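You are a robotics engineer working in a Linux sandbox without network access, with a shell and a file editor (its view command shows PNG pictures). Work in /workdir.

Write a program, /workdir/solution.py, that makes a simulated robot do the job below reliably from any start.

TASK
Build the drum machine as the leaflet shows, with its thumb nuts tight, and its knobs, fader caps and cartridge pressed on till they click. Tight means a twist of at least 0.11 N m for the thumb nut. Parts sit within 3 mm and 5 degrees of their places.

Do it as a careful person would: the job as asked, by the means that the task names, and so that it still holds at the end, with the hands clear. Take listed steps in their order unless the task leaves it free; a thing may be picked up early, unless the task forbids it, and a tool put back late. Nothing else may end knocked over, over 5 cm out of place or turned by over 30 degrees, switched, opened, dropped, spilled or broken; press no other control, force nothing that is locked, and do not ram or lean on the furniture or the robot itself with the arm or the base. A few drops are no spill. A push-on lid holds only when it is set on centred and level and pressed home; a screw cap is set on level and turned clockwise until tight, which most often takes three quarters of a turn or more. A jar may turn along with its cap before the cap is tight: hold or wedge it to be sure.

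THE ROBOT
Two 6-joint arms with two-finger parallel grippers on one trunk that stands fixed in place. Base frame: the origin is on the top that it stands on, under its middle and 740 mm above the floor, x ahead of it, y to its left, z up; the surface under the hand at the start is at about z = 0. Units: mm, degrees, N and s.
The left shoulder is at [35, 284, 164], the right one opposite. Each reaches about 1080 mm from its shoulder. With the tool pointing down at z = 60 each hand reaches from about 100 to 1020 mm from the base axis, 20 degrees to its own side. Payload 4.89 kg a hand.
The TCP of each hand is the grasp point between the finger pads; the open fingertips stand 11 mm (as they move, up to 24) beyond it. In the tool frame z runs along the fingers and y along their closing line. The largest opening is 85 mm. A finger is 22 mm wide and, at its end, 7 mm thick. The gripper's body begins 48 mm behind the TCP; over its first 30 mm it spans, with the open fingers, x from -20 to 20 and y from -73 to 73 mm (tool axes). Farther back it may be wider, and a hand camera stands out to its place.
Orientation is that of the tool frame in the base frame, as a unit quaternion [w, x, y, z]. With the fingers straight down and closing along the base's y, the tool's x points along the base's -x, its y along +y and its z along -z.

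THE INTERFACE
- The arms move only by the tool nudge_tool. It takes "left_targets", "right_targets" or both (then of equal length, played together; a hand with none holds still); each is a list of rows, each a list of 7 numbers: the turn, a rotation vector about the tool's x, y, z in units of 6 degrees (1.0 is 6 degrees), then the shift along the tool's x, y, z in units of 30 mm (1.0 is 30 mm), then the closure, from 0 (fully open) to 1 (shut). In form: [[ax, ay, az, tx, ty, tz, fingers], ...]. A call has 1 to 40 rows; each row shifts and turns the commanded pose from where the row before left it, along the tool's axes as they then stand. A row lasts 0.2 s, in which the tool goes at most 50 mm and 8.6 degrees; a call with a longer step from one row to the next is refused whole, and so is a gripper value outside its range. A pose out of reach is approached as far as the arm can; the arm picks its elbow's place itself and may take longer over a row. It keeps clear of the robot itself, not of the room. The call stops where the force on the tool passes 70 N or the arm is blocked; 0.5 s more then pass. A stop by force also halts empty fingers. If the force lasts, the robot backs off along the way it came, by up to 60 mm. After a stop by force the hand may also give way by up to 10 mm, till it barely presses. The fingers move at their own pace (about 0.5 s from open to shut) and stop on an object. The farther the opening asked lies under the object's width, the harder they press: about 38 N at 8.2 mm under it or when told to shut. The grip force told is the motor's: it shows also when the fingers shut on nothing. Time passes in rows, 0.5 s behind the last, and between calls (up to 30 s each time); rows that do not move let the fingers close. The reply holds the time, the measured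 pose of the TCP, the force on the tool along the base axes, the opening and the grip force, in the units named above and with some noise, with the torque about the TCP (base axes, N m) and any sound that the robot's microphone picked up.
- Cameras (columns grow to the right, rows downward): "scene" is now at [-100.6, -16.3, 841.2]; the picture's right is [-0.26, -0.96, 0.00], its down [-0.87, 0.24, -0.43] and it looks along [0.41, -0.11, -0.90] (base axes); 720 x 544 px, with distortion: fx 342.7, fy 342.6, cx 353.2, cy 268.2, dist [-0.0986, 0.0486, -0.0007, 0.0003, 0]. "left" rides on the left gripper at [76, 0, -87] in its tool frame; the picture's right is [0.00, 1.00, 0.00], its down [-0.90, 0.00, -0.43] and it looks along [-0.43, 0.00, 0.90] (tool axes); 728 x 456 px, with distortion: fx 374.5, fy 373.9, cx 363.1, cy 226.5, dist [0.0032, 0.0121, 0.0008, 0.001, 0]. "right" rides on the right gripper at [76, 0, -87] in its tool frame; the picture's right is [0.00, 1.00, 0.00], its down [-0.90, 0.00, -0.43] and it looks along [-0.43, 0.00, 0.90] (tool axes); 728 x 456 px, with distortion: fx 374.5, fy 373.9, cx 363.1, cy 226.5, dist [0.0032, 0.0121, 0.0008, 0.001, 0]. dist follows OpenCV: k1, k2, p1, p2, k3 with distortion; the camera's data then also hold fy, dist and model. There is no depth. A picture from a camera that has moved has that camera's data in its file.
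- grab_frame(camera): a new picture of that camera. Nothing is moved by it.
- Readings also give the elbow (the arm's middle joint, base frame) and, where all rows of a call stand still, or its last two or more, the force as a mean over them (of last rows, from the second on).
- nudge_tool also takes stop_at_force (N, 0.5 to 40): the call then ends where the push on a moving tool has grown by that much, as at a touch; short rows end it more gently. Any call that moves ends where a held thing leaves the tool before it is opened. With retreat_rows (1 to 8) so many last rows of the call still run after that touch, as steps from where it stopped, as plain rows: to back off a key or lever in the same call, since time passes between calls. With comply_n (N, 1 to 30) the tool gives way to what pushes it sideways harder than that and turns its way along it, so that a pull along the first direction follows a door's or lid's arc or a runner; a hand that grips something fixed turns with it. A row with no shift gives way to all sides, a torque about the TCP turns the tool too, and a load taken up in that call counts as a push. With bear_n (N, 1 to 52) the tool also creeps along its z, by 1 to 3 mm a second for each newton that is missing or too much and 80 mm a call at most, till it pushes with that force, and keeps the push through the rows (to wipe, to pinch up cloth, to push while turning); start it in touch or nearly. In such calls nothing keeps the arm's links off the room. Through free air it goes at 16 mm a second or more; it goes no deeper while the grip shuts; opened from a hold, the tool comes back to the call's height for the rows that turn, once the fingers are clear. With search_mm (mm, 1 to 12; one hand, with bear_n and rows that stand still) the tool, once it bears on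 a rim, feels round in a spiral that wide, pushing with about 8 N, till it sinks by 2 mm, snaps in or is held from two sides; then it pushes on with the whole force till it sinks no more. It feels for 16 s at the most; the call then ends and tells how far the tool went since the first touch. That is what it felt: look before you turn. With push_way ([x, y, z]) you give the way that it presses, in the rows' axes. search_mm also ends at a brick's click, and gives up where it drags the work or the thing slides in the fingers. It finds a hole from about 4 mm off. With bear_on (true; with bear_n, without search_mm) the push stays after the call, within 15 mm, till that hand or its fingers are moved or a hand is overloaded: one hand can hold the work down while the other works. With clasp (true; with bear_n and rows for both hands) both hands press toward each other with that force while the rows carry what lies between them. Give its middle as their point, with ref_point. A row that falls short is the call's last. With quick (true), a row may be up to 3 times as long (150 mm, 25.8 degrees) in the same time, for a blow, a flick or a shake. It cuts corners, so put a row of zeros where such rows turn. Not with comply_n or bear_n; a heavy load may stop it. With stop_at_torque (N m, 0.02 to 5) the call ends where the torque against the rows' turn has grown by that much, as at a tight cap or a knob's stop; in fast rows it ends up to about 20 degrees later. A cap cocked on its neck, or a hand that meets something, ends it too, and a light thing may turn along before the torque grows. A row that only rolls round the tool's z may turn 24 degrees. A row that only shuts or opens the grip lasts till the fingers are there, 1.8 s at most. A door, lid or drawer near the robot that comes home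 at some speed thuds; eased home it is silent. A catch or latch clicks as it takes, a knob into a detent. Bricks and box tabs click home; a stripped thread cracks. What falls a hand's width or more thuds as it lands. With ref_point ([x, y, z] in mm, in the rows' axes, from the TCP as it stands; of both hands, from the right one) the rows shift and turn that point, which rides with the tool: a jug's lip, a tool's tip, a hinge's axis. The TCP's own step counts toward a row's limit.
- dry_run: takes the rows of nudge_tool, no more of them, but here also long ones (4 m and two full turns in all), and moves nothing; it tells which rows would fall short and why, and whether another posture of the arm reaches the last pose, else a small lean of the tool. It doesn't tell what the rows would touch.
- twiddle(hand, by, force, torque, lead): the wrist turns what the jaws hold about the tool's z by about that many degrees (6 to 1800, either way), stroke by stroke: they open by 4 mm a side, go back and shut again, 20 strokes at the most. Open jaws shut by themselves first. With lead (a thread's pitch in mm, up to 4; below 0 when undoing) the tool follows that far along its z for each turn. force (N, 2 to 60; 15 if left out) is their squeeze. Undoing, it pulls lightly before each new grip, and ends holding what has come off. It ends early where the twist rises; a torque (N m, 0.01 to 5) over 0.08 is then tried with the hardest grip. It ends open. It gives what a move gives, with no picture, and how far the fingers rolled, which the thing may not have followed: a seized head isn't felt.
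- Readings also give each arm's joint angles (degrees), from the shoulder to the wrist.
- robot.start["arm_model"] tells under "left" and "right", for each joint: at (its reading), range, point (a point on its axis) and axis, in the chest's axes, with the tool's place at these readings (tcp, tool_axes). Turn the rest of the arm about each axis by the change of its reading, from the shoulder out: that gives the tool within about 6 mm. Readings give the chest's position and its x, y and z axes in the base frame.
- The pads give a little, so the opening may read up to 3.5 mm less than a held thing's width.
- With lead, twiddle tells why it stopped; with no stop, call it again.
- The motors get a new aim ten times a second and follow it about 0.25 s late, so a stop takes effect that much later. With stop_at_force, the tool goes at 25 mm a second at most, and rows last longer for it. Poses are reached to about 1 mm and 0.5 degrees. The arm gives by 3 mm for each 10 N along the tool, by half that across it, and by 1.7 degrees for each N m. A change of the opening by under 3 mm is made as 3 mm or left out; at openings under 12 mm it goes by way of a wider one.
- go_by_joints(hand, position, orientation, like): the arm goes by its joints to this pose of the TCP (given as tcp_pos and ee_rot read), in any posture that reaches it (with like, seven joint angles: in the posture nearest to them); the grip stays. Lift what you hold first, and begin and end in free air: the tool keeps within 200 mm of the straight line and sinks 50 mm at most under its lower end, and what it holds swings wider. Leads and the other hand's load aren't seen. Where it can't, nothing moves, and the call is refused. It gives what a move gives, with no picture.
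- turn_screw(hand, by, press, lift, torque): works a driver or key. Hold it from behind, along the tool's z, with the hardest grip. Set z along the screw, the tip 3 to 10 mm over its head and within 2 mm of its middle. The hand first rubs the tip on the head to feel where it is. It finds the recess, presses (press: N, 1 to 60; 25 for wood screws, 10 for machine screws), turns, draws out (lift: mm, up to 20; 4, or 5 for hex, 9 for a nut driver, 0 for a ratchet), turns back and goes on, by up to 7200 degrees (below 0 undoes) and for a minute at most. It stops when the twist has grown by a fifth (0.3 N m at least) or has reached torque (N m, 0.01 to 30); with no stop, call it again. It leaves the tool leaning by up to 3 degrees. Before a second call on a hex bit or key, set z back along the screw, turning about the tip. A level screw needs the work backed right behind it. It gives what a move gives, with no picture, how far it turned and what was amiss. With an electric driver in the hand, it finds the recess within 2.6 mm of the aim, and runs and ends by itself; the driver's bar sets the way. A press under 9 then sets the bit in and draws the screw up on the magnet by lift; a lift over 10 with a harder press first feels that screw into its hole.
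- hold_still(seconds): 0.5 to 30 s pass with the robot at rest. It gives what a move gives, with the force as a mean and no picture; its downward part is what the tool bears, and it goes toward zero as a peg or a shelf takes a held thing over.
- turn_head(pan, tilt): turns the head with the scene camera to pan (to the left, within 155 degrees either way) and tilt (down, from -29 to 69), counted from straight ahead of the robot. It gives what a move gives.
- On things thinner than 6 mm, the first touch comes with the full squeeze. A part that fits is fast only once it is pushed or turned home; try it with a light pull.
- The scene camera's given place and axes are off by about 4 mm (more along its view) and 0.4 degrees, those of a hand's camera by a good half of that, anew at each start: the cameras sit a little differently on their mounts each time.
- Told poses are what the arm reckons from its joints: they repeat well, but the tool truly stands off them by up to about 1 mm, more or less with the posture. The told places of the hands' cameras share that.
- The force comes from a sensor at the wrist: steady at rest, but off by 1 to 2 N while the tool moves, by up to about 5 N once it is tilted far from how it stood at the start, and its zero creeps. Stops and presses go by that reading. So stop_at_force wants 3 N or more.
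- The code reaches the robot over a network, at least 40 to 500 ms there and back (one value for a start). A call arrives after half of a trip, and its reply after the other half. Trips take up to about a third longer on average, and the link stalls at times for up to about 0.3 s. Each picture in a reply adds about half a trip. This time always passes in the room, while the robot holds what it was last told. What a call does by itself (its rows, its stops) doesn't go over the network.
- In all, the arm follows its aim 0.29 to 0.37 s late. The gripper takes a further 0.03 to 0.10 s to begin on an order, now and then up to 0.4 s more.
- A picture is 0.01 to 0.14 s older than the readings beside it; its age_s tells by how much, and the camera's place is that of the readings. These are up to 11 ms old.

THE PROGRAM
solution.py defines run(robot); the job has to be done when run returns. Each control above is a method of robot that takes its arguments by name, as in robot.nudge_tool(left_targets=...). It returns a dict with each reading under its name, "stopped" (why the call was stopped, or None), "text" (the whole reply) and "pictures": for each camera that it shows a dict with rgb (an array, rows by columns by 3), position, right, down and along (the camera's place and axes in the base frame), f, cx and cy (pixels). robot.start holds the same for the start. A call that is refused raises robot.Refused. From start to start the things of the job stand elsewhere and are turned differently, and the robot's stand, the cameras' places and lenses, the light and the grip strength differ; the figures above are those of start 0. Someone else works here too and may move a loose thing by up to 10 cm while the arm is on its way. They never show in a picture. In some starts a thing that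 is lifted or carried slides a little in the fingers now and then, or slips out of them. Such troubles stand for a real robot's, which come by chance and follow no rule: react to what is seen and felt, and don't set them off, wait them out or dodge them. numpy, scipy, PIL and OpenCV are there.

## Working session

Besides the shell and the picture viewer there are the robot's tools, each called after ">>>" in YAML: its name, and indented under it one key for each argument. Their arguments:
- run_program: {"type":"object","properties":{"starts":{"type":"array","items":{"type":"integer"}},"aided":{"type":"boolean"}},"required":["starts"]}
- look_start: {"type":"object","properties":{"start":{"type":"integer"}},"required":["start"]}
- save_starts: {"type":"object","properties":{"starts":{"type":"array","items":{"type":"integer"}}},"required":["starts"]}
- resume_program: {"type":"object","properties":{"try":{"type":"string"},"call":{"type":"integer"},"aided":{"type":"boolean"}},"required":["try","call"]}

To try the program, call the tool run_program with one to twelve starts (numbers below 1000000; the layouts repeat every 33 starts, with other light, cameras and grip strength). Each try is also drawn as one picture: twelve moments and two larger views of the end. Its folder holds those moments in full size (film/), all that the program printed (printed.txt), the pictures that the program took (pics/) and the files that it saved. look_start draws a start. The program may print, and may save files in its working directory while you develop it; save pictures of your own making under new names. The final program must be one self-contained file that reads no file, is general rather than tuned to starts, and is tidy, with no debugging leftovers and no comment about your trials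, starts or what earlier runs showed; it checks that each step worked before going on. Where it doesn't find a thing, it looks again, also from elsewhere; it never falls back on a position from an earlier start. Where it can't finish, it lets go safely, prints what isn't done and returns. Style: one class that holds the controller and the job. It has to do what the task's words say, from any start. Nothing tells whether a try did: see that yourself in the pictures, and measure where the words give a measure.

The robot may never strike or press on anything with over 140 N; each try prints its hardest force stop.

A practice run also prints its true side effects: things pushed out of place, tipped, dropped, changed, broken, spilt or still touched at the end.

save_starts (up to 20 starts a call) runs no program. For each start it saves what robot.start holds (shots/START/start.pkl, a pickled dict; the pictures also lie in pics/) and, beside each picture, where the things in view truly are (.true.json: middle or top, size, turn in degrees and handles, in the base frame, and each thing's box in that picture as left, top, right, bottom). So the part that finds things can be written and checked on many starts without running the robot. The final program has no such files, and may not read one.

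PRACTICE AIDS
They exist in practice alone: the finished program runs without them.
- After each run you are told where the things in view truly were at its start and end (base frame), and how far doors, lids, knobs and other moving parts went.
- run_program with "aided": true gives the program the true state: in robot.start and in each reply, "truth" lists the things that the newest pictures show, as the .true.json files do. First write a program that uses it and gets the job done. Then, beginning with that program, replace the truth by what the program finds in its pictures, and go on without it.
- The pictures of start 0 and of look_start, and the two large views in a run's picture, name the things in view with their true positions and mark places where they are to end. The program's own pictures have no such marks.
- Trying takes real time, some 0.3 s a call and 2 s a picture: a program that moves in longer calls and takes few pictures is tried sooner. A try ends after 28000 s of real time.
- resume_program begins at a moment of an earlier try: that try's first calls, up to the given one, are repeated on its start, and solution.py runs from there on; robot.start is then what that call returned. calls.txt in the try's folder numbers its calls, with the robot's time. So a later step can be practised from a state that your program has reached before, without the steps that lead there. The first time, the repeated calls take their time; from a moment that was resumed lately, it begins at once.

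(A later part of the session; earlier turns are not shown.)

View /workdir/view/sc0.png

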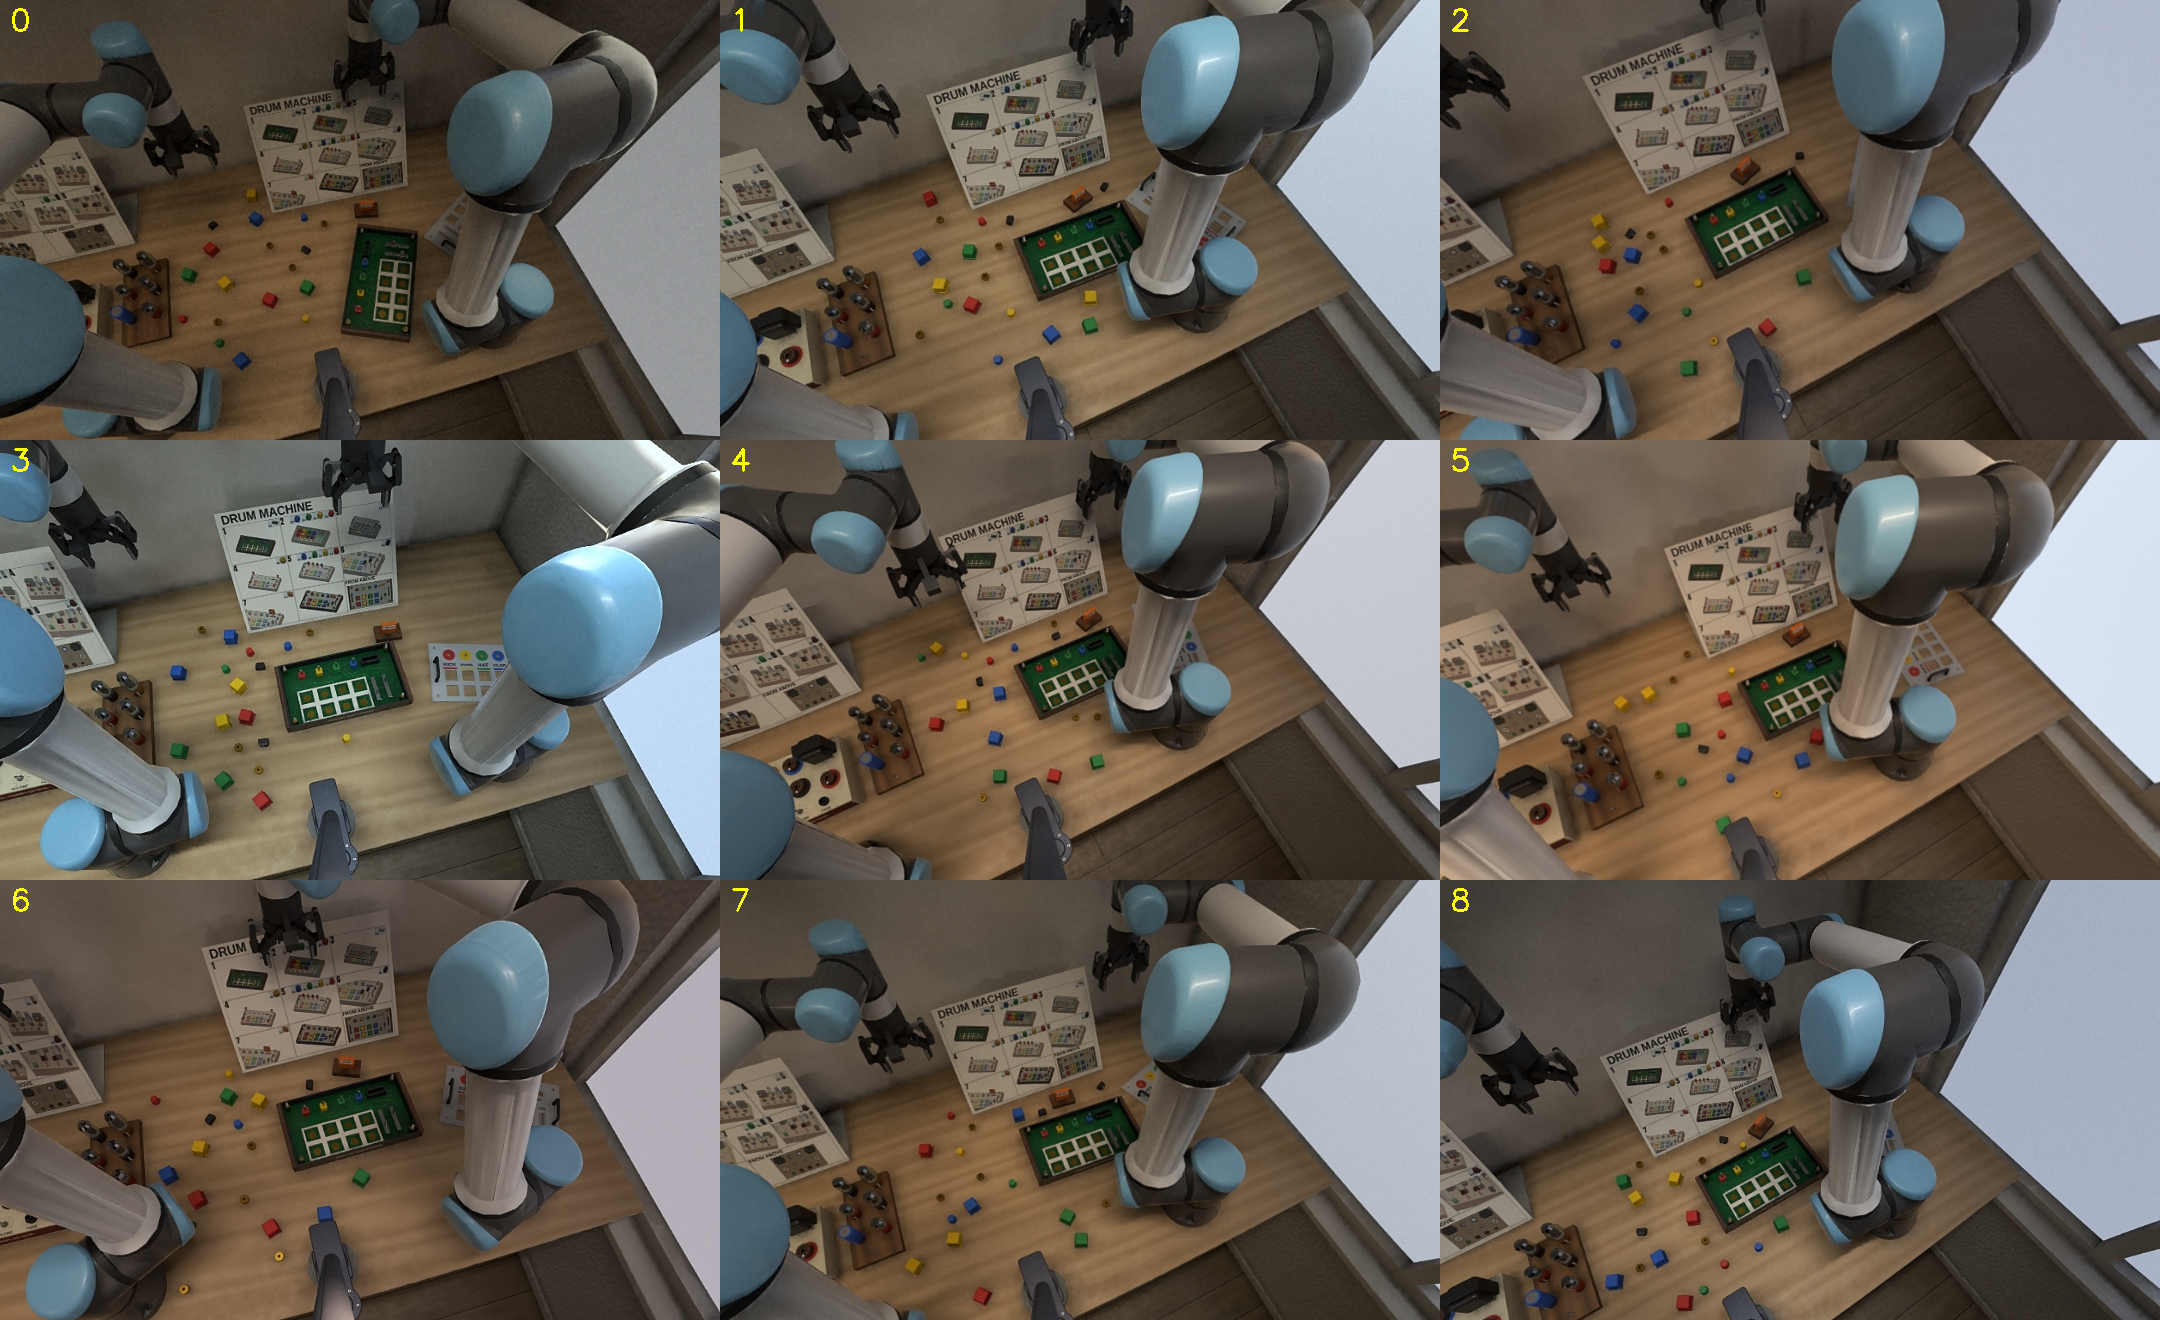

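View /workdir/view/sc1.png

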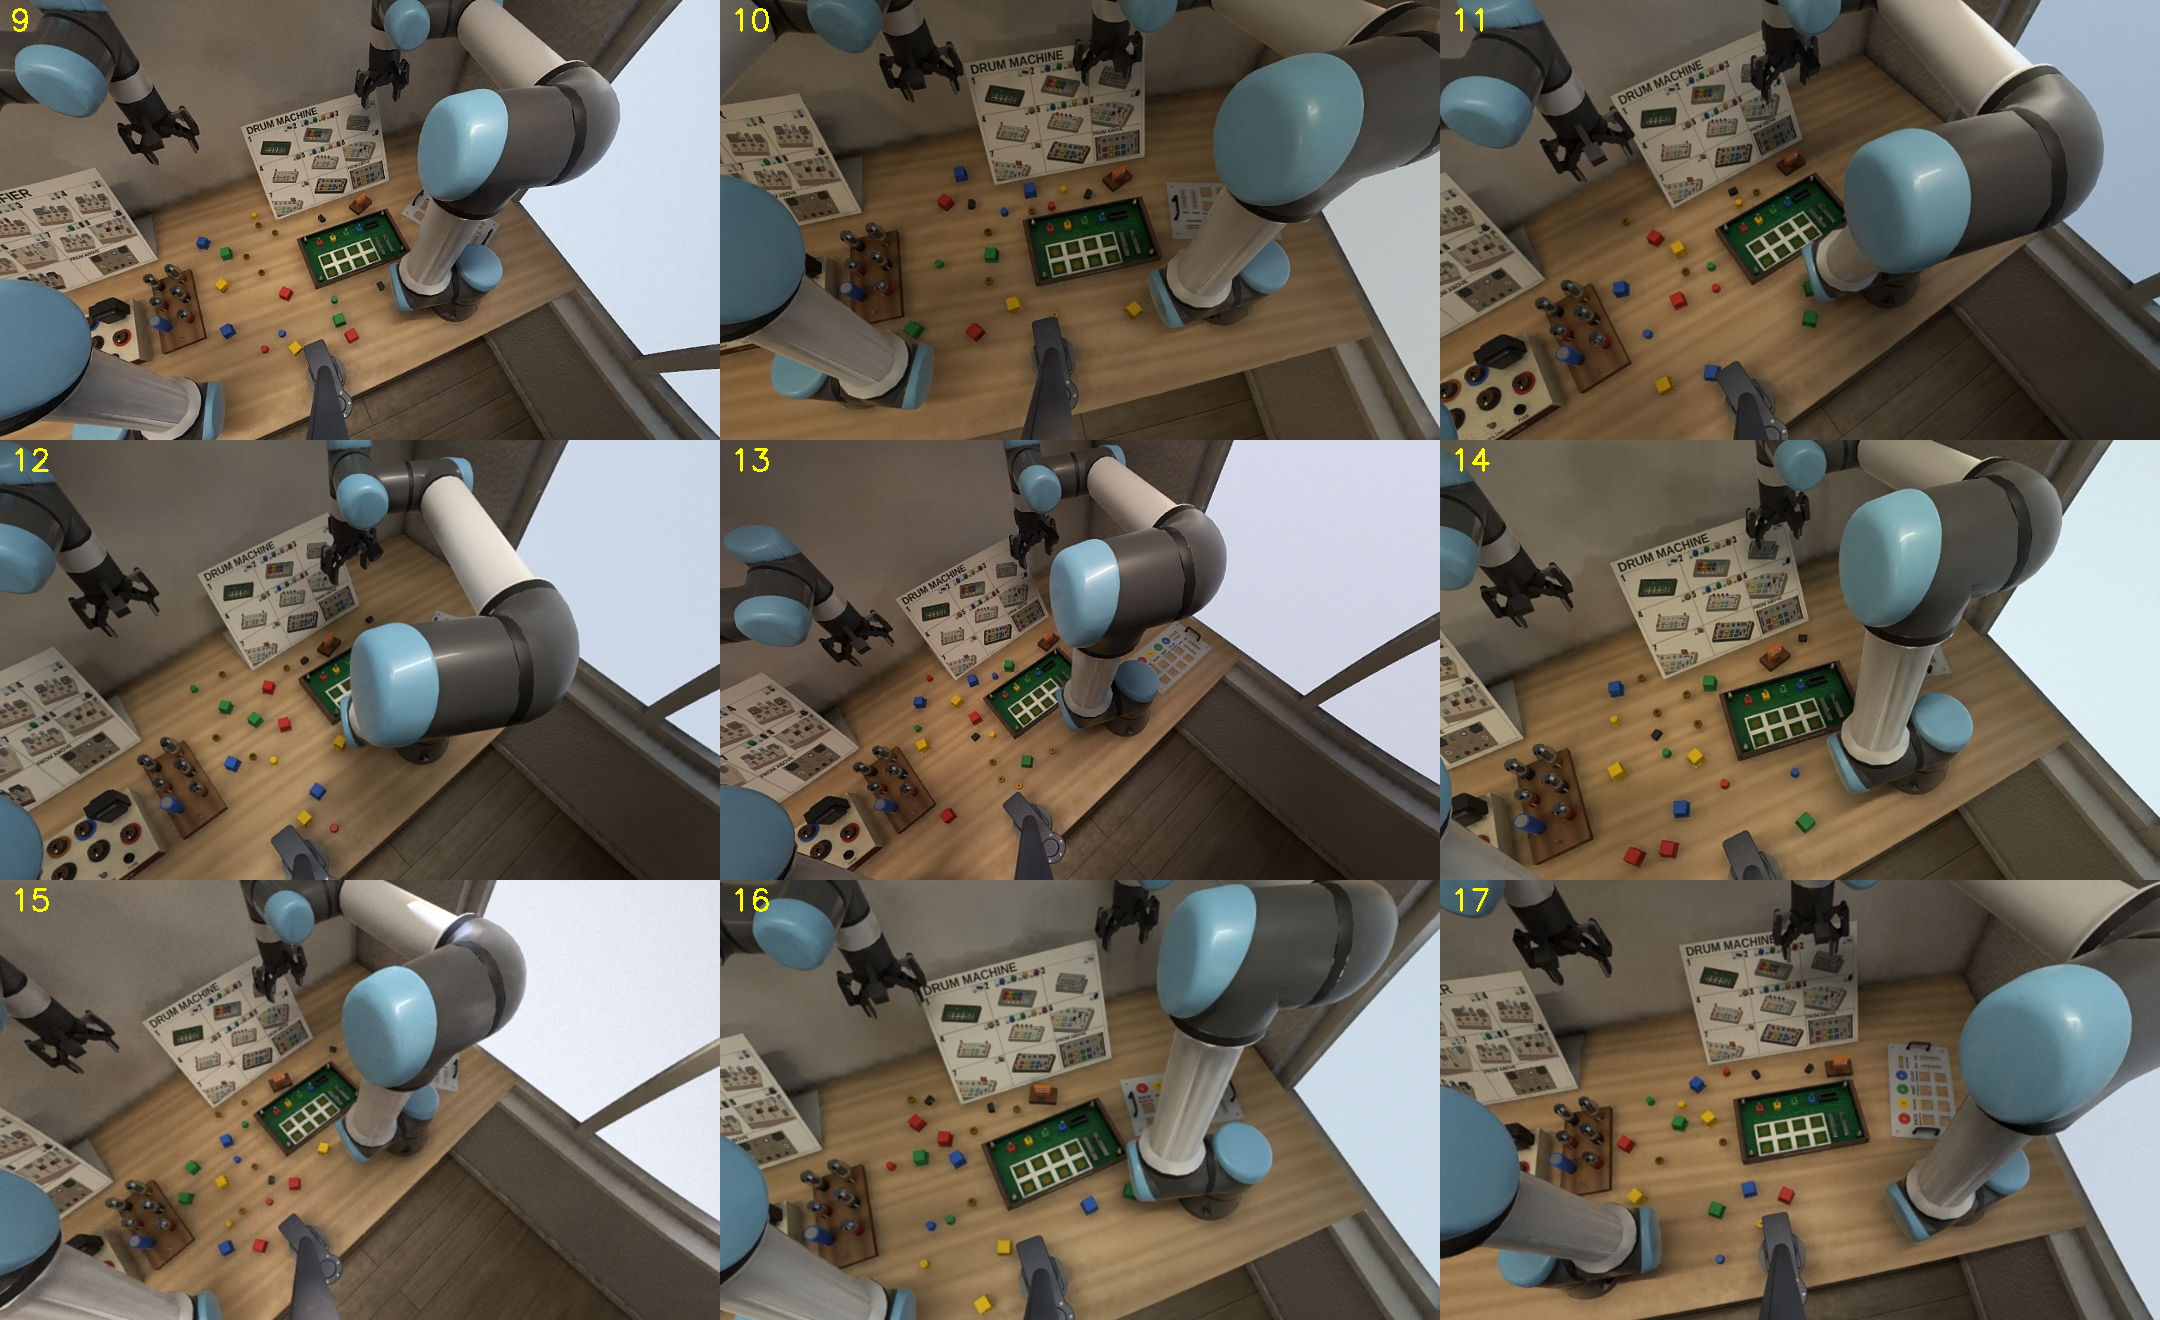

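View /workdir/view/sc2.png

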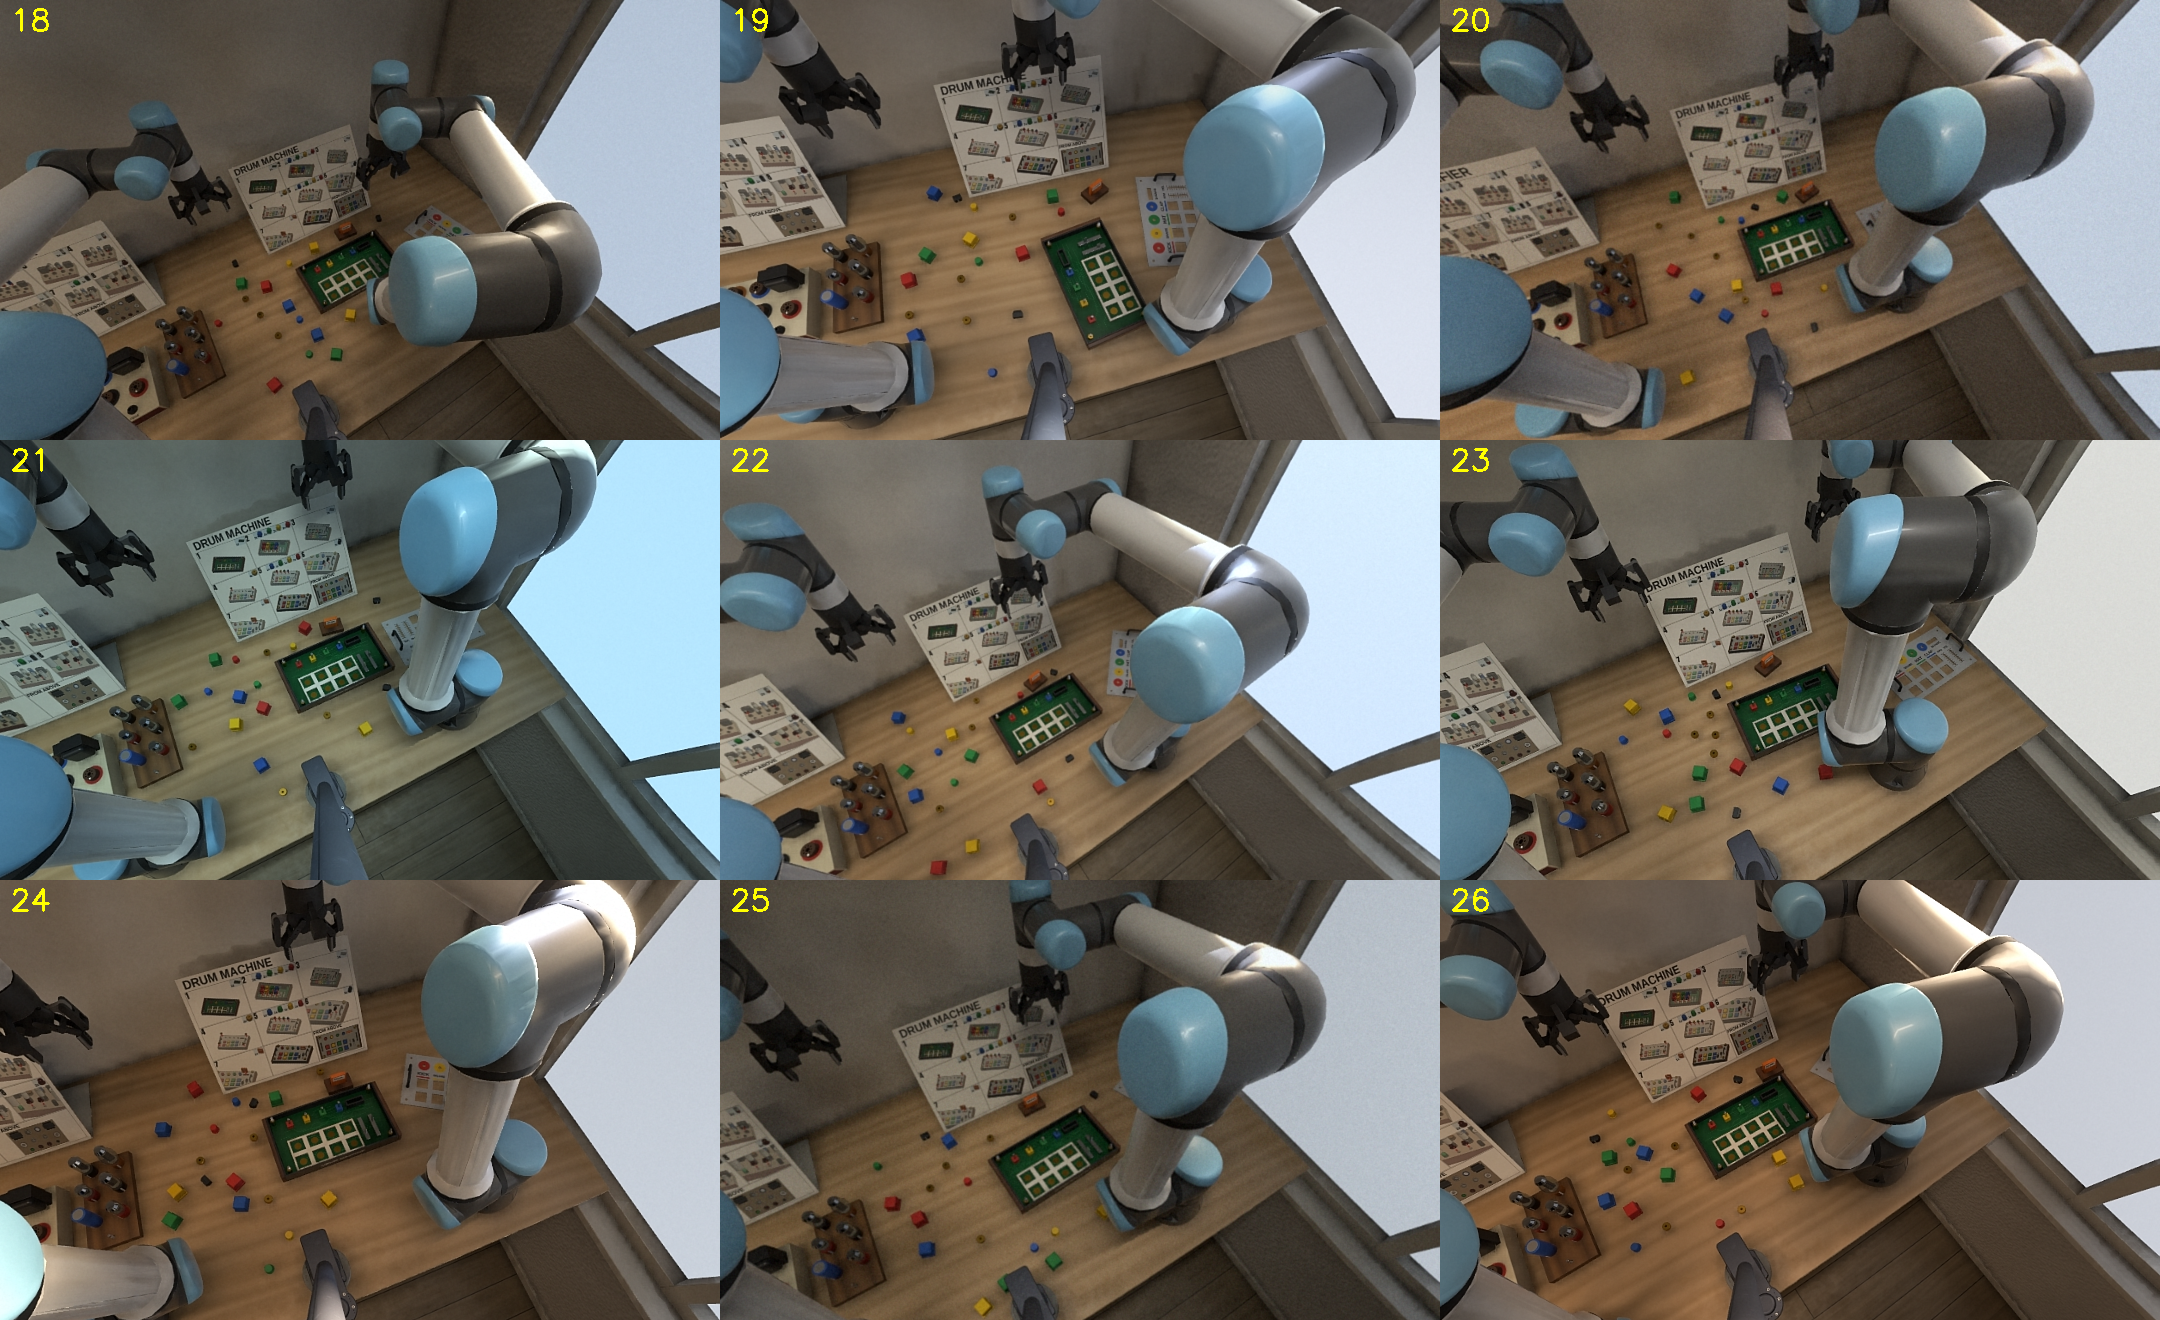

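View /workdir/view/sc3.png

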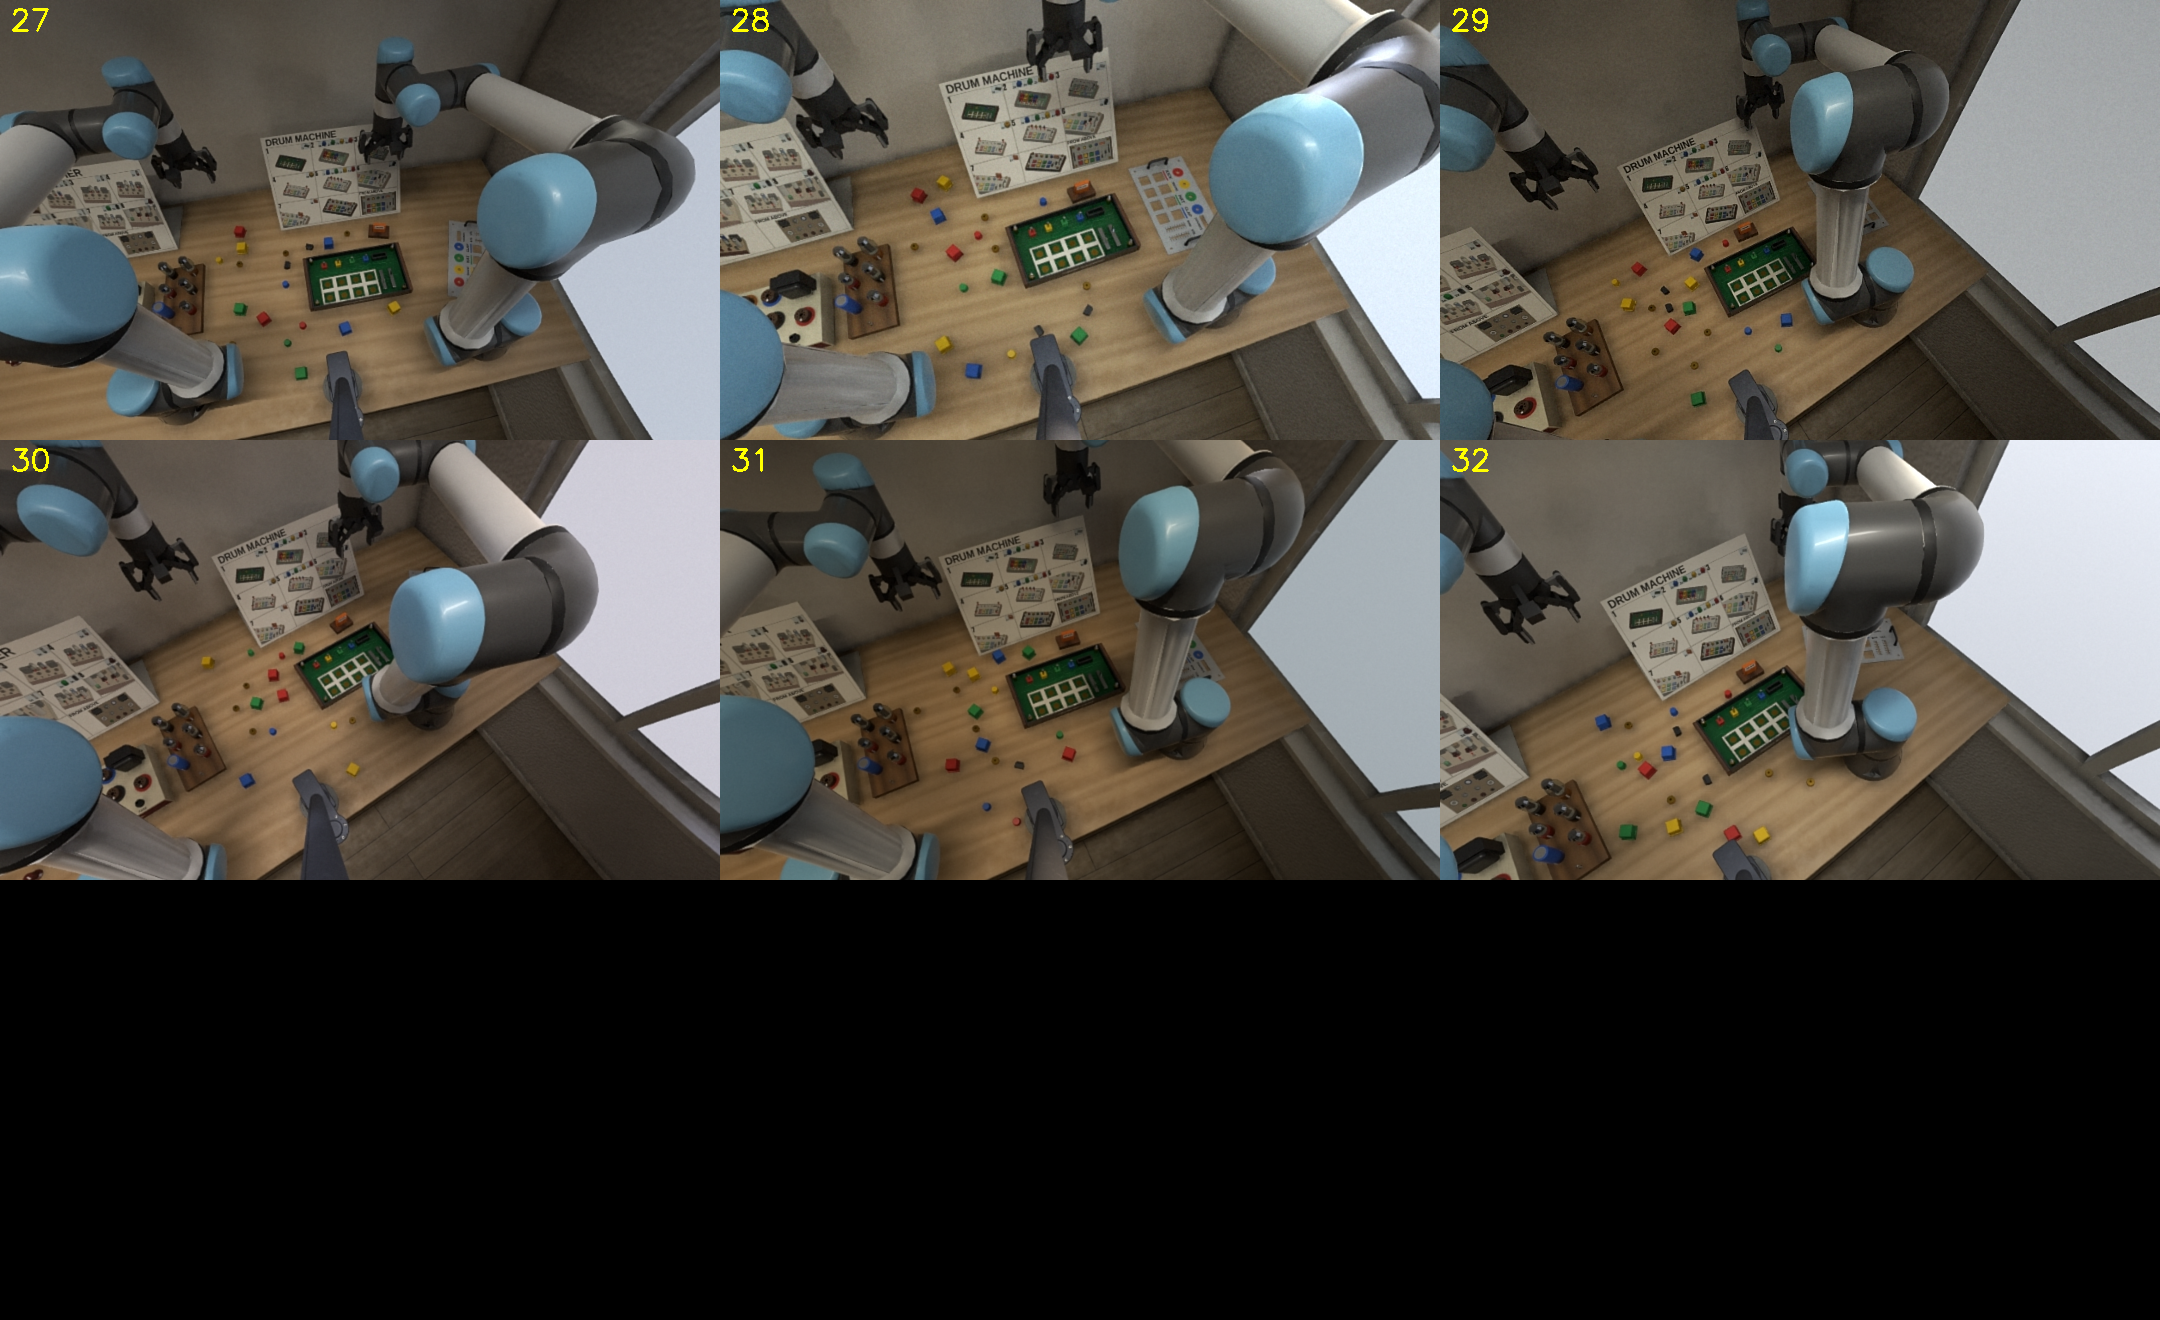

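```bash
cd /workdir; cat > lib0.py <<'EOF'
import numpy as np, pickle, time
from scipy.spatial.transform import Rotation as Rot
def R_of(q): return Rot.from_quat([q[1],q[2],q[3],q[0]]).as_matrix()
def down(yaw=0,pitch=0):
    return Rot.from_euler('z',yaw,degrees=True).as_matrix()@Rot.from_euler('y',-pitch,degrees=True).as_matrix()@np.diag([-1.,1,-1])
class X:
    def __init__(s,robot):
        s.r=robot; s.last=robot.start; s.g={'left':0.,'right':0.}; s.pics=[]
    def pose(s,h): return np.array(s.last[h+'_tcp_pos'],float),R_of(s.last[h+'_ee_rot'])
    def rows(s,h,p,R,step=40,ang=8):
        p0,R0=s.pose(h); p=np.array(p,float)
        rv=Rot.from_matrix(R0.T@R).as_rotvec(degrees=True)
        n=int(max(1,np.ceil(np.linalg.norm(p-p0)/step),np.ceil(np.linalg.norm(rv)/ang)))
        out=[];Rc=R0
        for i in range(n):
            out.append(list(rv/n/6)+list(Rc.T@(p-p0)/n/30)+[s.g[h]])
            Rc=Rc@Rot.from_rotvec(rv/n,degrees=True).as_matrix()
        return [[float(v) for v in r] for r in out]
    def go(s,h,p,R,step=40,**k):
        rows=s.rows(h,p,R,step)
        for i in range(0,len(rows),40):
            t=time.time()
            s.last=s.r.nudge_tool(**{h+'_targets':rows[i:i+40]},**k)
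        print('go',h,np.round(p,1),'->',s.last[h+'_tcp_pos'],s.last[h+'_ee_rot'],s.last[h+'_wrist_force'],s.last['stopped'],list(s.last.get('pictures',{})),s.last['clock'],s.last[h+'_joint angles'])
        return s.last
    def grab(s,c,tag=''):
        r=s.r.grab_frame(camera=c)
        s.pics.append((tag,c,r))
        return r
    def save(s): pickle.dump(s.pics,open('pics.pkl','wb'))
EOF
cat lib0.py > solution.py; cat >> solution.py <<'EOF'
def run(robot):
    x=X(robot)
    print(dir(robot))
    r=x.go('right',[525,-197,350],down())
    print(r['text']); print(r.keys())
    # leaflet
    x.go('right',[470,-150,330],down(0,25)); r=x.grab('right','leaf'); print(r['text'],r.keys())
    for y in (-40,-150,-260):
        x.go('right',[520,y,260],down(0,25)); x.grab('right','leaf')
    for y in (-260,-150,-40):
        x.go('right',[500,y,170],down(0,20)); x.grab('right','leaf')
    for y in (-40,-150,-260):
        x.go('right',[470,y,110],down(0,15)); x.grab('right','leaf')
    x.go('right',[400,-100,200],down(0,0)); x.grab('right','case')
    x.go('right',[313,-100,200],down(0,0)); x.grab('right','case')
    x.go('right',[310,-100,180],down(0,-25.5)); x.grab('right','case')
    for y in (-20,-180):
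        x.go('right',[310,y,100],down(0,-25.5)); x.grab('right','case')
        x.go('right',[350,y,100],down(0,0)); x.grab('right','case')
    x.go('right',[430,-280,100],down(0,0)); x.grab('right','cart')
    x.go('right',[400,-460,250],down(0,0)); x.grab('right','panel')
    x.go('right',[340,-460,200],down(0,0)); x.grab('right','panel')
    x.go('left',[450,200,263],down()); x.go('left',[400,170,120],down()); x.grab('left','parts')
    x.go('left',[260,170,90],down()); x.grab('left','parts')
    x.go('left',[420,50,60],down()); x.grab('left','parts')
    x.grab('scene')
    x.save()
EOF
```

```text
(no output)
```

>>> run_program:
  starts: [3]
  aided: true

```text
start 3: the program ran to its end; ended at 42 s after 49 calls; force stops 0; side effects: none; picture: runs/004_start3/film.png
truly, at the start (base frame, mm): drum machine case middle [313.0, -100.0, 25.0], turned -90.0 degrees; red pad middle [83.0, 139.0, 15.0], turned -63.0 degrees; red pad middle [290.0, 144.0, 15.0], turned -115.0 degrees; yellow pad middle [291.0, 201.0, 15.0], turned -86.0 degrees; yellow pad middle [377.0, 152.0, 15.0], turned -50.0 degrees; green pad middle [148.0, 217.0, 15.0], turned 28.0 degrees; green pad middle [244.0, 312.0, 15.0], turned 70.0 degrees; blue pad middle [456.0, 300.0, 15.0], turned -104.0 degrees; blue pad middle [531.0, 155.0, 15.0], turned 169.0 degrees; top panel middle [267.0, -469.0, 18.0], turned -105.0 degrees; thumb nut middle [493.0, -53.0, 8.0], turned 119.0 degrees; thumb nut middle [577.0, 231.0, 8.0], turned 163.0 degrees; thumb nut middle [219.0, 174.0, 8.0], turned -37.0 degrees; thumb nut middle [154.0, 136.0, 8.0], turned 99.0 degrees; red knob middle [474.0, 111.0, 9.0], turned 49.0 degrees; yellow knob middle [180.0, -76.0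, 9.0], turned 121.0 degrees
truly, at the end (base frame, mm): drum machine case middle [313.0, -100.0, 25.0], turned -90.0 degrees; red pad middle [83.0, 139.0, 15.0], turned -63.0 degrees; red pad middle [290.0, 144.0, 15.0], turned -115.0 degrees; yellow pad middle [291.0, 201.0, 15.0], turned -86.0 degrees; yellow pad middle [377.0, 152.0, 15.0], turned -50.0 degrees; green pad middle [148.0, 217.0, 15.0], turned 28.0 degrees; green pad middle [244.0, 312.0, 15.0], turned 70.0 degrees; blue pad middle [456.0, 300.0, 15.0], turned -104.0 degrees; blue pad middle [531.0, 155.0, 15.0], turned 169.0 degrees; top panel middle [267.0, -469.0, 18.0], turned -105.0 degrees; thumb nut middle [493.0, -53.0, 8.0], turned 119.0 degrees; thumb nut middle [219.0, 174.0, 8.0], turned -37.0 degrees; thumb nut middle [154.0, 136.0, 8.0], turned 99.0 degrees; red knob middle [474.0, 111.0, 9.0], turned 49.0 degrees; yellow knob middle [180.0, -76.0, 9.0], turned 121.0 degrees; green knob middle [438.0, 180.0, 9.0], turned -167.0 degrees
001] [-0.8, -0.1, 0.8] None [] 13.3 [32.6, 13.9, 0.0, 116.7, 143.3, 98.2, 31.9]
go right [ 470 -150  110] -> [470.9, -150.5, 109.4] [0.131, -0.003, 0.991, 0.004] [-0.6, 0.1, 0.5] None [] 15.0 [19.8, 4.9, 0.0, 128.5, 147.7, 94.6, 18.8]
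go right [ 470 -260  110] -> [469.0, -259.6, 110.9] [0.131, 0.001, 0.991, 0.0] [-0.8, 0.2, 0.5] None [] 16.5 [4.3, -3.2, 0.0, 136.7, 148.4, 91.1, 4.2]
go right [ 400 -100  200] -> [400.4, -99.4, 199.7] [0.0, 0.003, 1.0, -0.002] [0.0, 0.1, 0.1] None [] 18.4 [26.7, -2.0, 0.0, 114.0, 111.8, 90.2, 27.1]
go right [ 313 -100  200] -> [313.0, -100.9, 199.5] [0.0, -0.001, 1.0, -0.001] [-0.1, 0.0, 0.3] None [] 20.0 [32.4, -11.1, 0.0, 121.9, 110.8, 90.0, 32.2]
go right [ 310 -100  180] -> [310.0, -99.9, 180.8] [-0.222, -0.002, 0.975, 0.002] [0.6, 0.3, -0.2] None [] 21.7 [25.7, 0.6, 0.0, 112.0, 89.3, 79.1, 23.2]
go right [310 -20 100] -> [310.0, -20.4, 98.6] [-0.222, 0.0, 0.975, -0.002] [0.3, 0.3, -0.6] None [] 23.2 [34.0, 13.9, 0.0, 110.7, 102.8, 76.2, 31.3]
go right [350 -20 100] -> [350.8, -20.3, 101.7] [0.002, 0.001, 1.0, 0.001] [-0.3, 0.2, 0.4] None [] 24.9 [38.3, 8.9, 0.0, 119.0, 128.0, 90.1, 38.4]
go right [ 310 -180  100] -> [310.0, -179.7, 99.5] [-0.219, -0.001, 0.976, 0.001] [0.3, 0.7, -0.7] None [] 26.9 [15.9, -0.4, 0.0, 126.2, 101.4, 83.2, 14.3]
go right [ 350 -180  100] -> [349.7, -179.9, 100.7] [-0.004, 0.001, 1.0, -0.001] [-0.5, 0.4, -0.4] None [] 28.6 [18.8, -7.4, 0.0, 135.5, 127.6, 90.0, 18.8]
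go right [ 430 -280  100] -> [430.5, -280.8, 99.6] [0.0, 0.0, 1.0, 0.001] [-0.2, 0.2, 0.6] None [] 30.4 [0.8, -4.4, 0.0, 133.3, 128.8, 89.9, 0.8]
go right [ 400 -460  250] -> [399.1, -458.6, 250.1] [0.002, 0.0, 1.0, 0.001] [0.3, 0.0, 0.1] None [] 32.5 [-29.8, -24.2, 0.0, 123.0, 98.8, 89.8, -29.8]
go right [ 340 -460  200] -> [340.2, -460.9, 200.0] [0.001, 0.0, 1.0, -0.003] [-0.1, 0.0, 0.4] None [] 33.8 [-36.3, -33.7, 0.0, 134.9, 101.4, 90.3, -36.3]
go left [450 200 263] -> [449.2, 200.0, 263.1] [0.003, 0.0, 1.0, 0.001] [0.2, -0.6, 0.0] None [] 35.9 [12.1, -7.8, 0.0, 109.7, 102.1, 90.2, 12.2]
go left [400 170 120] -> [399.3, 170.0, 120.0] [-0.004, 0.0, 1.0, -0.002] [0.8, -0.8, -0.2] None [] 37.5 [17.6, -2.6, 0.0, 127.8, 124.8, 89.7, 17.6]
go left [260 170  90] -> [260.2, 170.1, 89.6] [0.002, -0.001, 1.0, 0.001] [0.1, -1.2, 0.2] None [] 39.2 [26.7, -16.2, 0.0, 144.1, 127.9, 90.2, 26.8]
go left [420  50  60] -> [419.6, 49.5, 60.0] [-0.002, -0.001, 1.0, 0.002] [-0.3, -1.1, 0.2] None [] 41.4 [30.9, 15.8, 0.0, 117.8, 133.4, 90.1, 30.9]
```

```bash
cd /workdir; ls runs/004_start3 runs/004_start3/pics; head -c 3500 runs/004_start3/printed.txt; cat runs/004_start3/calls.txt | head -8
```

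```text
runs/004_start3:
calls.txt
film
film.png
pics
pics.pkl
printed.txt
solution.py

runs/004_start3/pics:
000_left.json
000_left.png
000_right.json
000_right.png
000_scene.json
000_scene.png
003_right.json
003_right.png
005_right.json
005_right.png
008_right.json
008_right.png
010_right.json
010_right.png
012_right.json
012_right.png
014_right.json
014_right.png
017_right.json
017_right.png
019_right.json
019_right.png
021_right.json
021_right.png
023_right.json
023_right.png
026_right.json
026_right.png
028_right.json
028_right.png
030_right.json
030_right.png
032_right.json
032_right.png
035_right.json
035_right.png
037_right.json
037_right.png
039_right.json
039_right.png
042_right.json
042_right.png
044_right.json
044_right.png
046_right.json
046_right.png
050_left.json
050_left.png
052_left.json
052_left.png
055_left.json
055_left.png
056_scene.json
056_scene.png
['Refused', '__class__', '__delattr__', '__dict__', '__dir__', '__doc__', '__eq__', '__firstlineno__', '__format__', '__ge__', '__getattr__', '__getattribute__', '__getstate__', '__gt__', '__hash__', '__init__', '__init_subclass__', '__le__', '__lt__', '__module__', '__ne__', '__new__', '__reduce__', '__reduce_ex__', '__repr__', '__setattr__', '__sizeof__', '__static_attributes__', '__str__', '__subclasshook__', '__weakref__', '_answer', '_n', 'start']
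go right [ 525 -197  350] -> [525.1, -196.8, 350.0] [-0.001, -0.001, 1.0, -0.001] [0.1, 0.3, -0.1] None [] 0.9 [10.6, 0.9, 0.0, 88.6, 89.4, 90.0, 10.5]
clock: 0.9
left_tcp_pos: [614.9, 333.7, 262.6]
left_ee_rot: [0.001, 0.0, 1.0, 0.0]
left_wrist_force: [0.4, 0.1, 0.2]
left_moment: [0.0, 0.04, 0.0]
left_width: 85.1
left_gripper_force: 0.1
left_joint angles: [-5.0, 8.3, 0.0, 93.5, 101.9, 90.0, -5.0]
left_elbow: [121.9, 417.8, 585.0]
right_tcp_pos: [525.1, -196.8, 350.0]
right_ee_rot: [-0.001, -0.001, 1.0, -0.001]
right_wrist_force: [0.1, 0.3, -0.1]
right_moment: [-0.04, 0.02, -0.02]
right_width: 85.1
right_gripper_force: 0.1
right_joint angles: [10.6, 0.9, 0.0, 88.6, 89.4, 90.0, 10.5]
right_elbow: [65.0, -412.0, 589.1]
right joints allow a turn about the tool's z of: [160.0, -180.0]
chest position: [0.0, -0.0, 164.1]
chest axes: [[1.0, 0.0, 0.0], [0.0, 1.0, 0.0], [0.0, 0.0, 1.0]]
head pan, tilt: [-14.2, 66.3]
dict_keys(['stopped', 'text', 'clock', 'left_tcp_pos', 'left_ee_rot', 'left_wrist_force', 'left_moment', 'left_width', 'left_gripper_force', 'left_joint angles', 'left_elbow', 'right_tcp_pos', 'right_ee_rot', 'right_wrist_force', 'right_moment', 'right_width', 'right_gripper_force', 'right_joint angles', 'right_elbow', "right joints allow a turn about the tool's z of", 'chest position', 'chest axes', 'head pan, tilt', 'truth', 'pictures'])
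go right [ 470 -150  330] -> [470.1, -149.7, 329.9] [0.218, 0.0, 0.976, 0.001] [-0.7, -0.3, 0.4] None [] 2.5 [22.2, -12.4, 0.0, 112.7, 123.9, 99.2, 20.2]
taken dict_keys(['stopped', 'text', 'taken', 'truth', 'pictures'])
go right [520 -40 260] -> [520.4, -40.2, 259.6] [0.216, 0.0, 0.976, -0.002] [-1.1, 0.0, 0.6] None [] 4.2 [31.9, 6.4, 0.0, 105.1, 133.0, 103.0, 29.4]
go right [ 520 -150  260] -> [519.7, -150.1, 260.1] [0.216, 0.0, 0.976, 0.002] [-1.1, 0.1, 0.3] None [] 5.7 [19.5, -3.7, 0.0, 116.1, 136.2, 97.9, 17.8]
go right [ 520 -260  260] -> [519.8, -260.1, 260.0] [0.216, -0.001, 0.976, 0.003] [-0.7, 0.0, 0.5] None [] 7.3 [3.9, -12.0, 0.0, 123.3, 136.3, 91.4, 3.6]
go right [ 500 -260  170] -> [499.4, -260.4, 169.9] [0.174, 0.004, 0.985, -0.002] [-1.0, -0.1, 0.7] None [] 8.8 [4.2, -6.6, 0.0, 131.2, 144.5, 91.8, 4.3]
go right [ 500 -150  170] -> [499.7, -149.5, 170.1] [0.173, 0.0, 0.985, -0.003] [-0.8, -0.5, 0.7] None [] 10.5 [19.9, 1.6, 0.0, 123.1, 143.4, 97.1, 18.7]
go right [500 -40 170] -> [499.8, -40.1, 169.8] [0.174, -0.002, 0.985, 0.001] [-0.9, 0.1, 0.1] None [] 12.0 [31.9, 10.8, 0.0, 112.3, 140.3, 100.4, 30.0]
go right [470 -40 110] -> [469.8, -39.6, 110.3] [0.131, 0.002, 0.991, -0.001] [-0.8, -0.1, 0.8] None [] 13.3 [32.6, 13.9, 0.0, 116.7, 143.3, 98.2, 31.9]
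go right [ 470 -150  110] -> [470.9, -150.5, 109.4] [0.131, -0.003, 0.991, 0.004] [-0.6, 0.1, 0.5] None [] 15.0 [19.8, 4.9, 0.0, 128.5, 147.7, 94.6, 18.8]
go right [ 470 -260  110] -> [469.0, -259.6, 110.9] [0.131, 0.001, 0.991, 0.0] [-0.8, 0.2, 0.5] None [] 16.5 [4.3, -3.2, 0.0, 136.7, 148.4, 91.1, 4.2]
go right [ 400 -100  200] -> [400.4, -99.4, 199.7] [0.0, 0.003, 1.0, -0.002] [0.0,1 0.9 s nudge_tool
2 2.5 s nudge_tool
3 2.6 s grab_frame
4 4.2 s nudge_tool
5 4.3 s grab_frame
6 5.7 s nudge_tool
7 5.8 s grab_frame
8 7.3 s nudge_tool
```

```bash
cd /workdir; python3 -c "
import pickle,numpy as np,cv2
from PIL import Image
P=pickle.load(open('runs/004_start3/pics.pkl','rb'))
ims=[list(r['pictures'].values())[0]['rgb'] for t,c,r in P]
print([ (i,t) for i,(t,c,r) in enumerate(P)])
def g(ix,name,n=2,flip=True):
    L=[ims[i][::-1,::-1] if flip else ims[i] for i in ix]
    Image.fromarray(np.vstack([np.hstack(L[i:i+n]) for i in range(0,len(L),n)])).save(name)
g([1,3,6,4,7,9],'view/a.png')
g([10,12,13,15,14,16],'view/b.png')
g([17,18,19,20,21,22],'view/c.png')
print(P[17][2]['truth'])
"
```

```text
[(0, 'leaf'), (1, 'leaf'), (2, 'leaf'), (3, 'leaf'), (4, 'leaf'), (5, 'leaf'), (6, 'leaf'), (7, 'leaf'), (8, 'leaf'), (9, 'leaf'), (10, 'case'), (11, 'case'), (12, 'case'), (13, 'case'), (14, 'case'), (15, 'case'), (16, 'case'), (17, 'cart'), (18, 'panel'), (19, 'panel'), (20, 'parts'), (21, 'parts'), (22, 'parts'), (23, '')]
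[{'name': 'drum machine case', 'centre': [313.0, -100.0, 25.0], 'size': [310.0, 170.0, 50.0], 'yaw': -90.0, 'tilt': 0, 'foot_top_z': [0.0, 50.0]}, {'name': 'red pad', 'centre': [83.0, 139.0, 15.0], 'size': [32.0, 32.0, 30.0], 'yaw': -63.0, 'tilt': 0, 'foot_top_z': [0.0, 30.0]}, {'name': 'red pad', 'centre': [290.0, 144.0, 15.0], 'size': [32.0, 32.0, 30.0], 'yaw': -115.0, 'tilt': 0, 'foot_top_z': [0.0, 30.0]}, {'name': 'yellow pad', 'centre': [291.0, 201.0, 15.0], 'size': [32.0, 32.0, 30.0], 'yaw': -86.0, 'tilt': 0, 'foot_top_z': [0.0, 30.0]}, {'name': 'yellow pad', 'centre': [377.0, 152.0, 15.0], 'size': [32.0, 32.0, 30.0], 'yaw': -50.0, 'tilt': 0, 'foot_top_z': [0.0, 30.0]}, {'name': 'green pad', 'centre': [148.0, 217.0, 15.0], 'size': [32.0, 32.0, 30.0], 'yaw': 28.0, 'tilt': 0, 'foot_top_z': [0.0, 30.0]}, {'name': 'green pad', 'centre': [244.0, 312.0, 15.0], 'size': [32.0, 32.0, 30.0], 'yaw': 70.0, 'tilt': 0, 'foot_top_z': [0.0, 30.0]}, {'name': 'blue pad', 'centre': [456.0, 300.0, 15.0], 'size': [32.0, 32.0, 30.0], 'yaw': -104.0, 'tilt': 0, 'foot_top_z': [0.0, 30.0]}, {'name': 'blue pad', 'centre': [531.0, 155.0, 15.0], 'size': [32.0, 32.0, 30.0], 'yaw': 169.0, 'tilt': 0, 'foot_top_z': [0.0, 30.0]}, {'name': 'top panel', 'centre': [267.0, -469.0, 18.0], 'size': [290.0, 170.0, 35.0], 'yaw': -105.0, 'tilt': 0, 'foot_top_z': [0.0, 36.0]}, {'name': 'thumb nut', 'centre': [493.0, -53.0, 8.0], 'size': [20.0, 20.0, 15.0], 'yaw': 119.0, 'tilt': 0, 'foot_top_z': [0.0, 15.0]}, {'name': 'thumb nut', 'centre': [577.0, 231.0, 8.0], 'size': [20.0, 20.0, 15.0], 'yaw': 163.0, 'tilt': 0, 'foot_top_z': [0.0, 15.0]}, {'name': 'thumb nut', 'centre': [219.0, 174.0, 8.0], 'size': [20.0, 20.0, 15.0], 'yaw': -37.0, 'tilt': 0, 'foot_top_z': [0.0, 15.0]}, {'name': 'thumb nut', 'centre': [154.0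, 136.0, 8.0], 'size': [20.0, 20.0, 15.0], 'yaw': 99.0, 'tilt': 0, 'foot_top_z': [0.0, 15.0]}, {'name': 'red knob', 'centre': [474.0, 111.0, 9.0], 'size': [20.0, 20.0, 18.0], 'yaw': 49.0, 'tilt': 0, 'foot_top_z': [0.0, 18.0]}, {'name': 'yellow knob', 'centre': [180.0, -76.0, 9.0], 'size': [20.0, 20.0, 18.0], 'yaw': 121.0, 'tilt': 0, 'foot_top_z': [0.0, 18.0]}]
```

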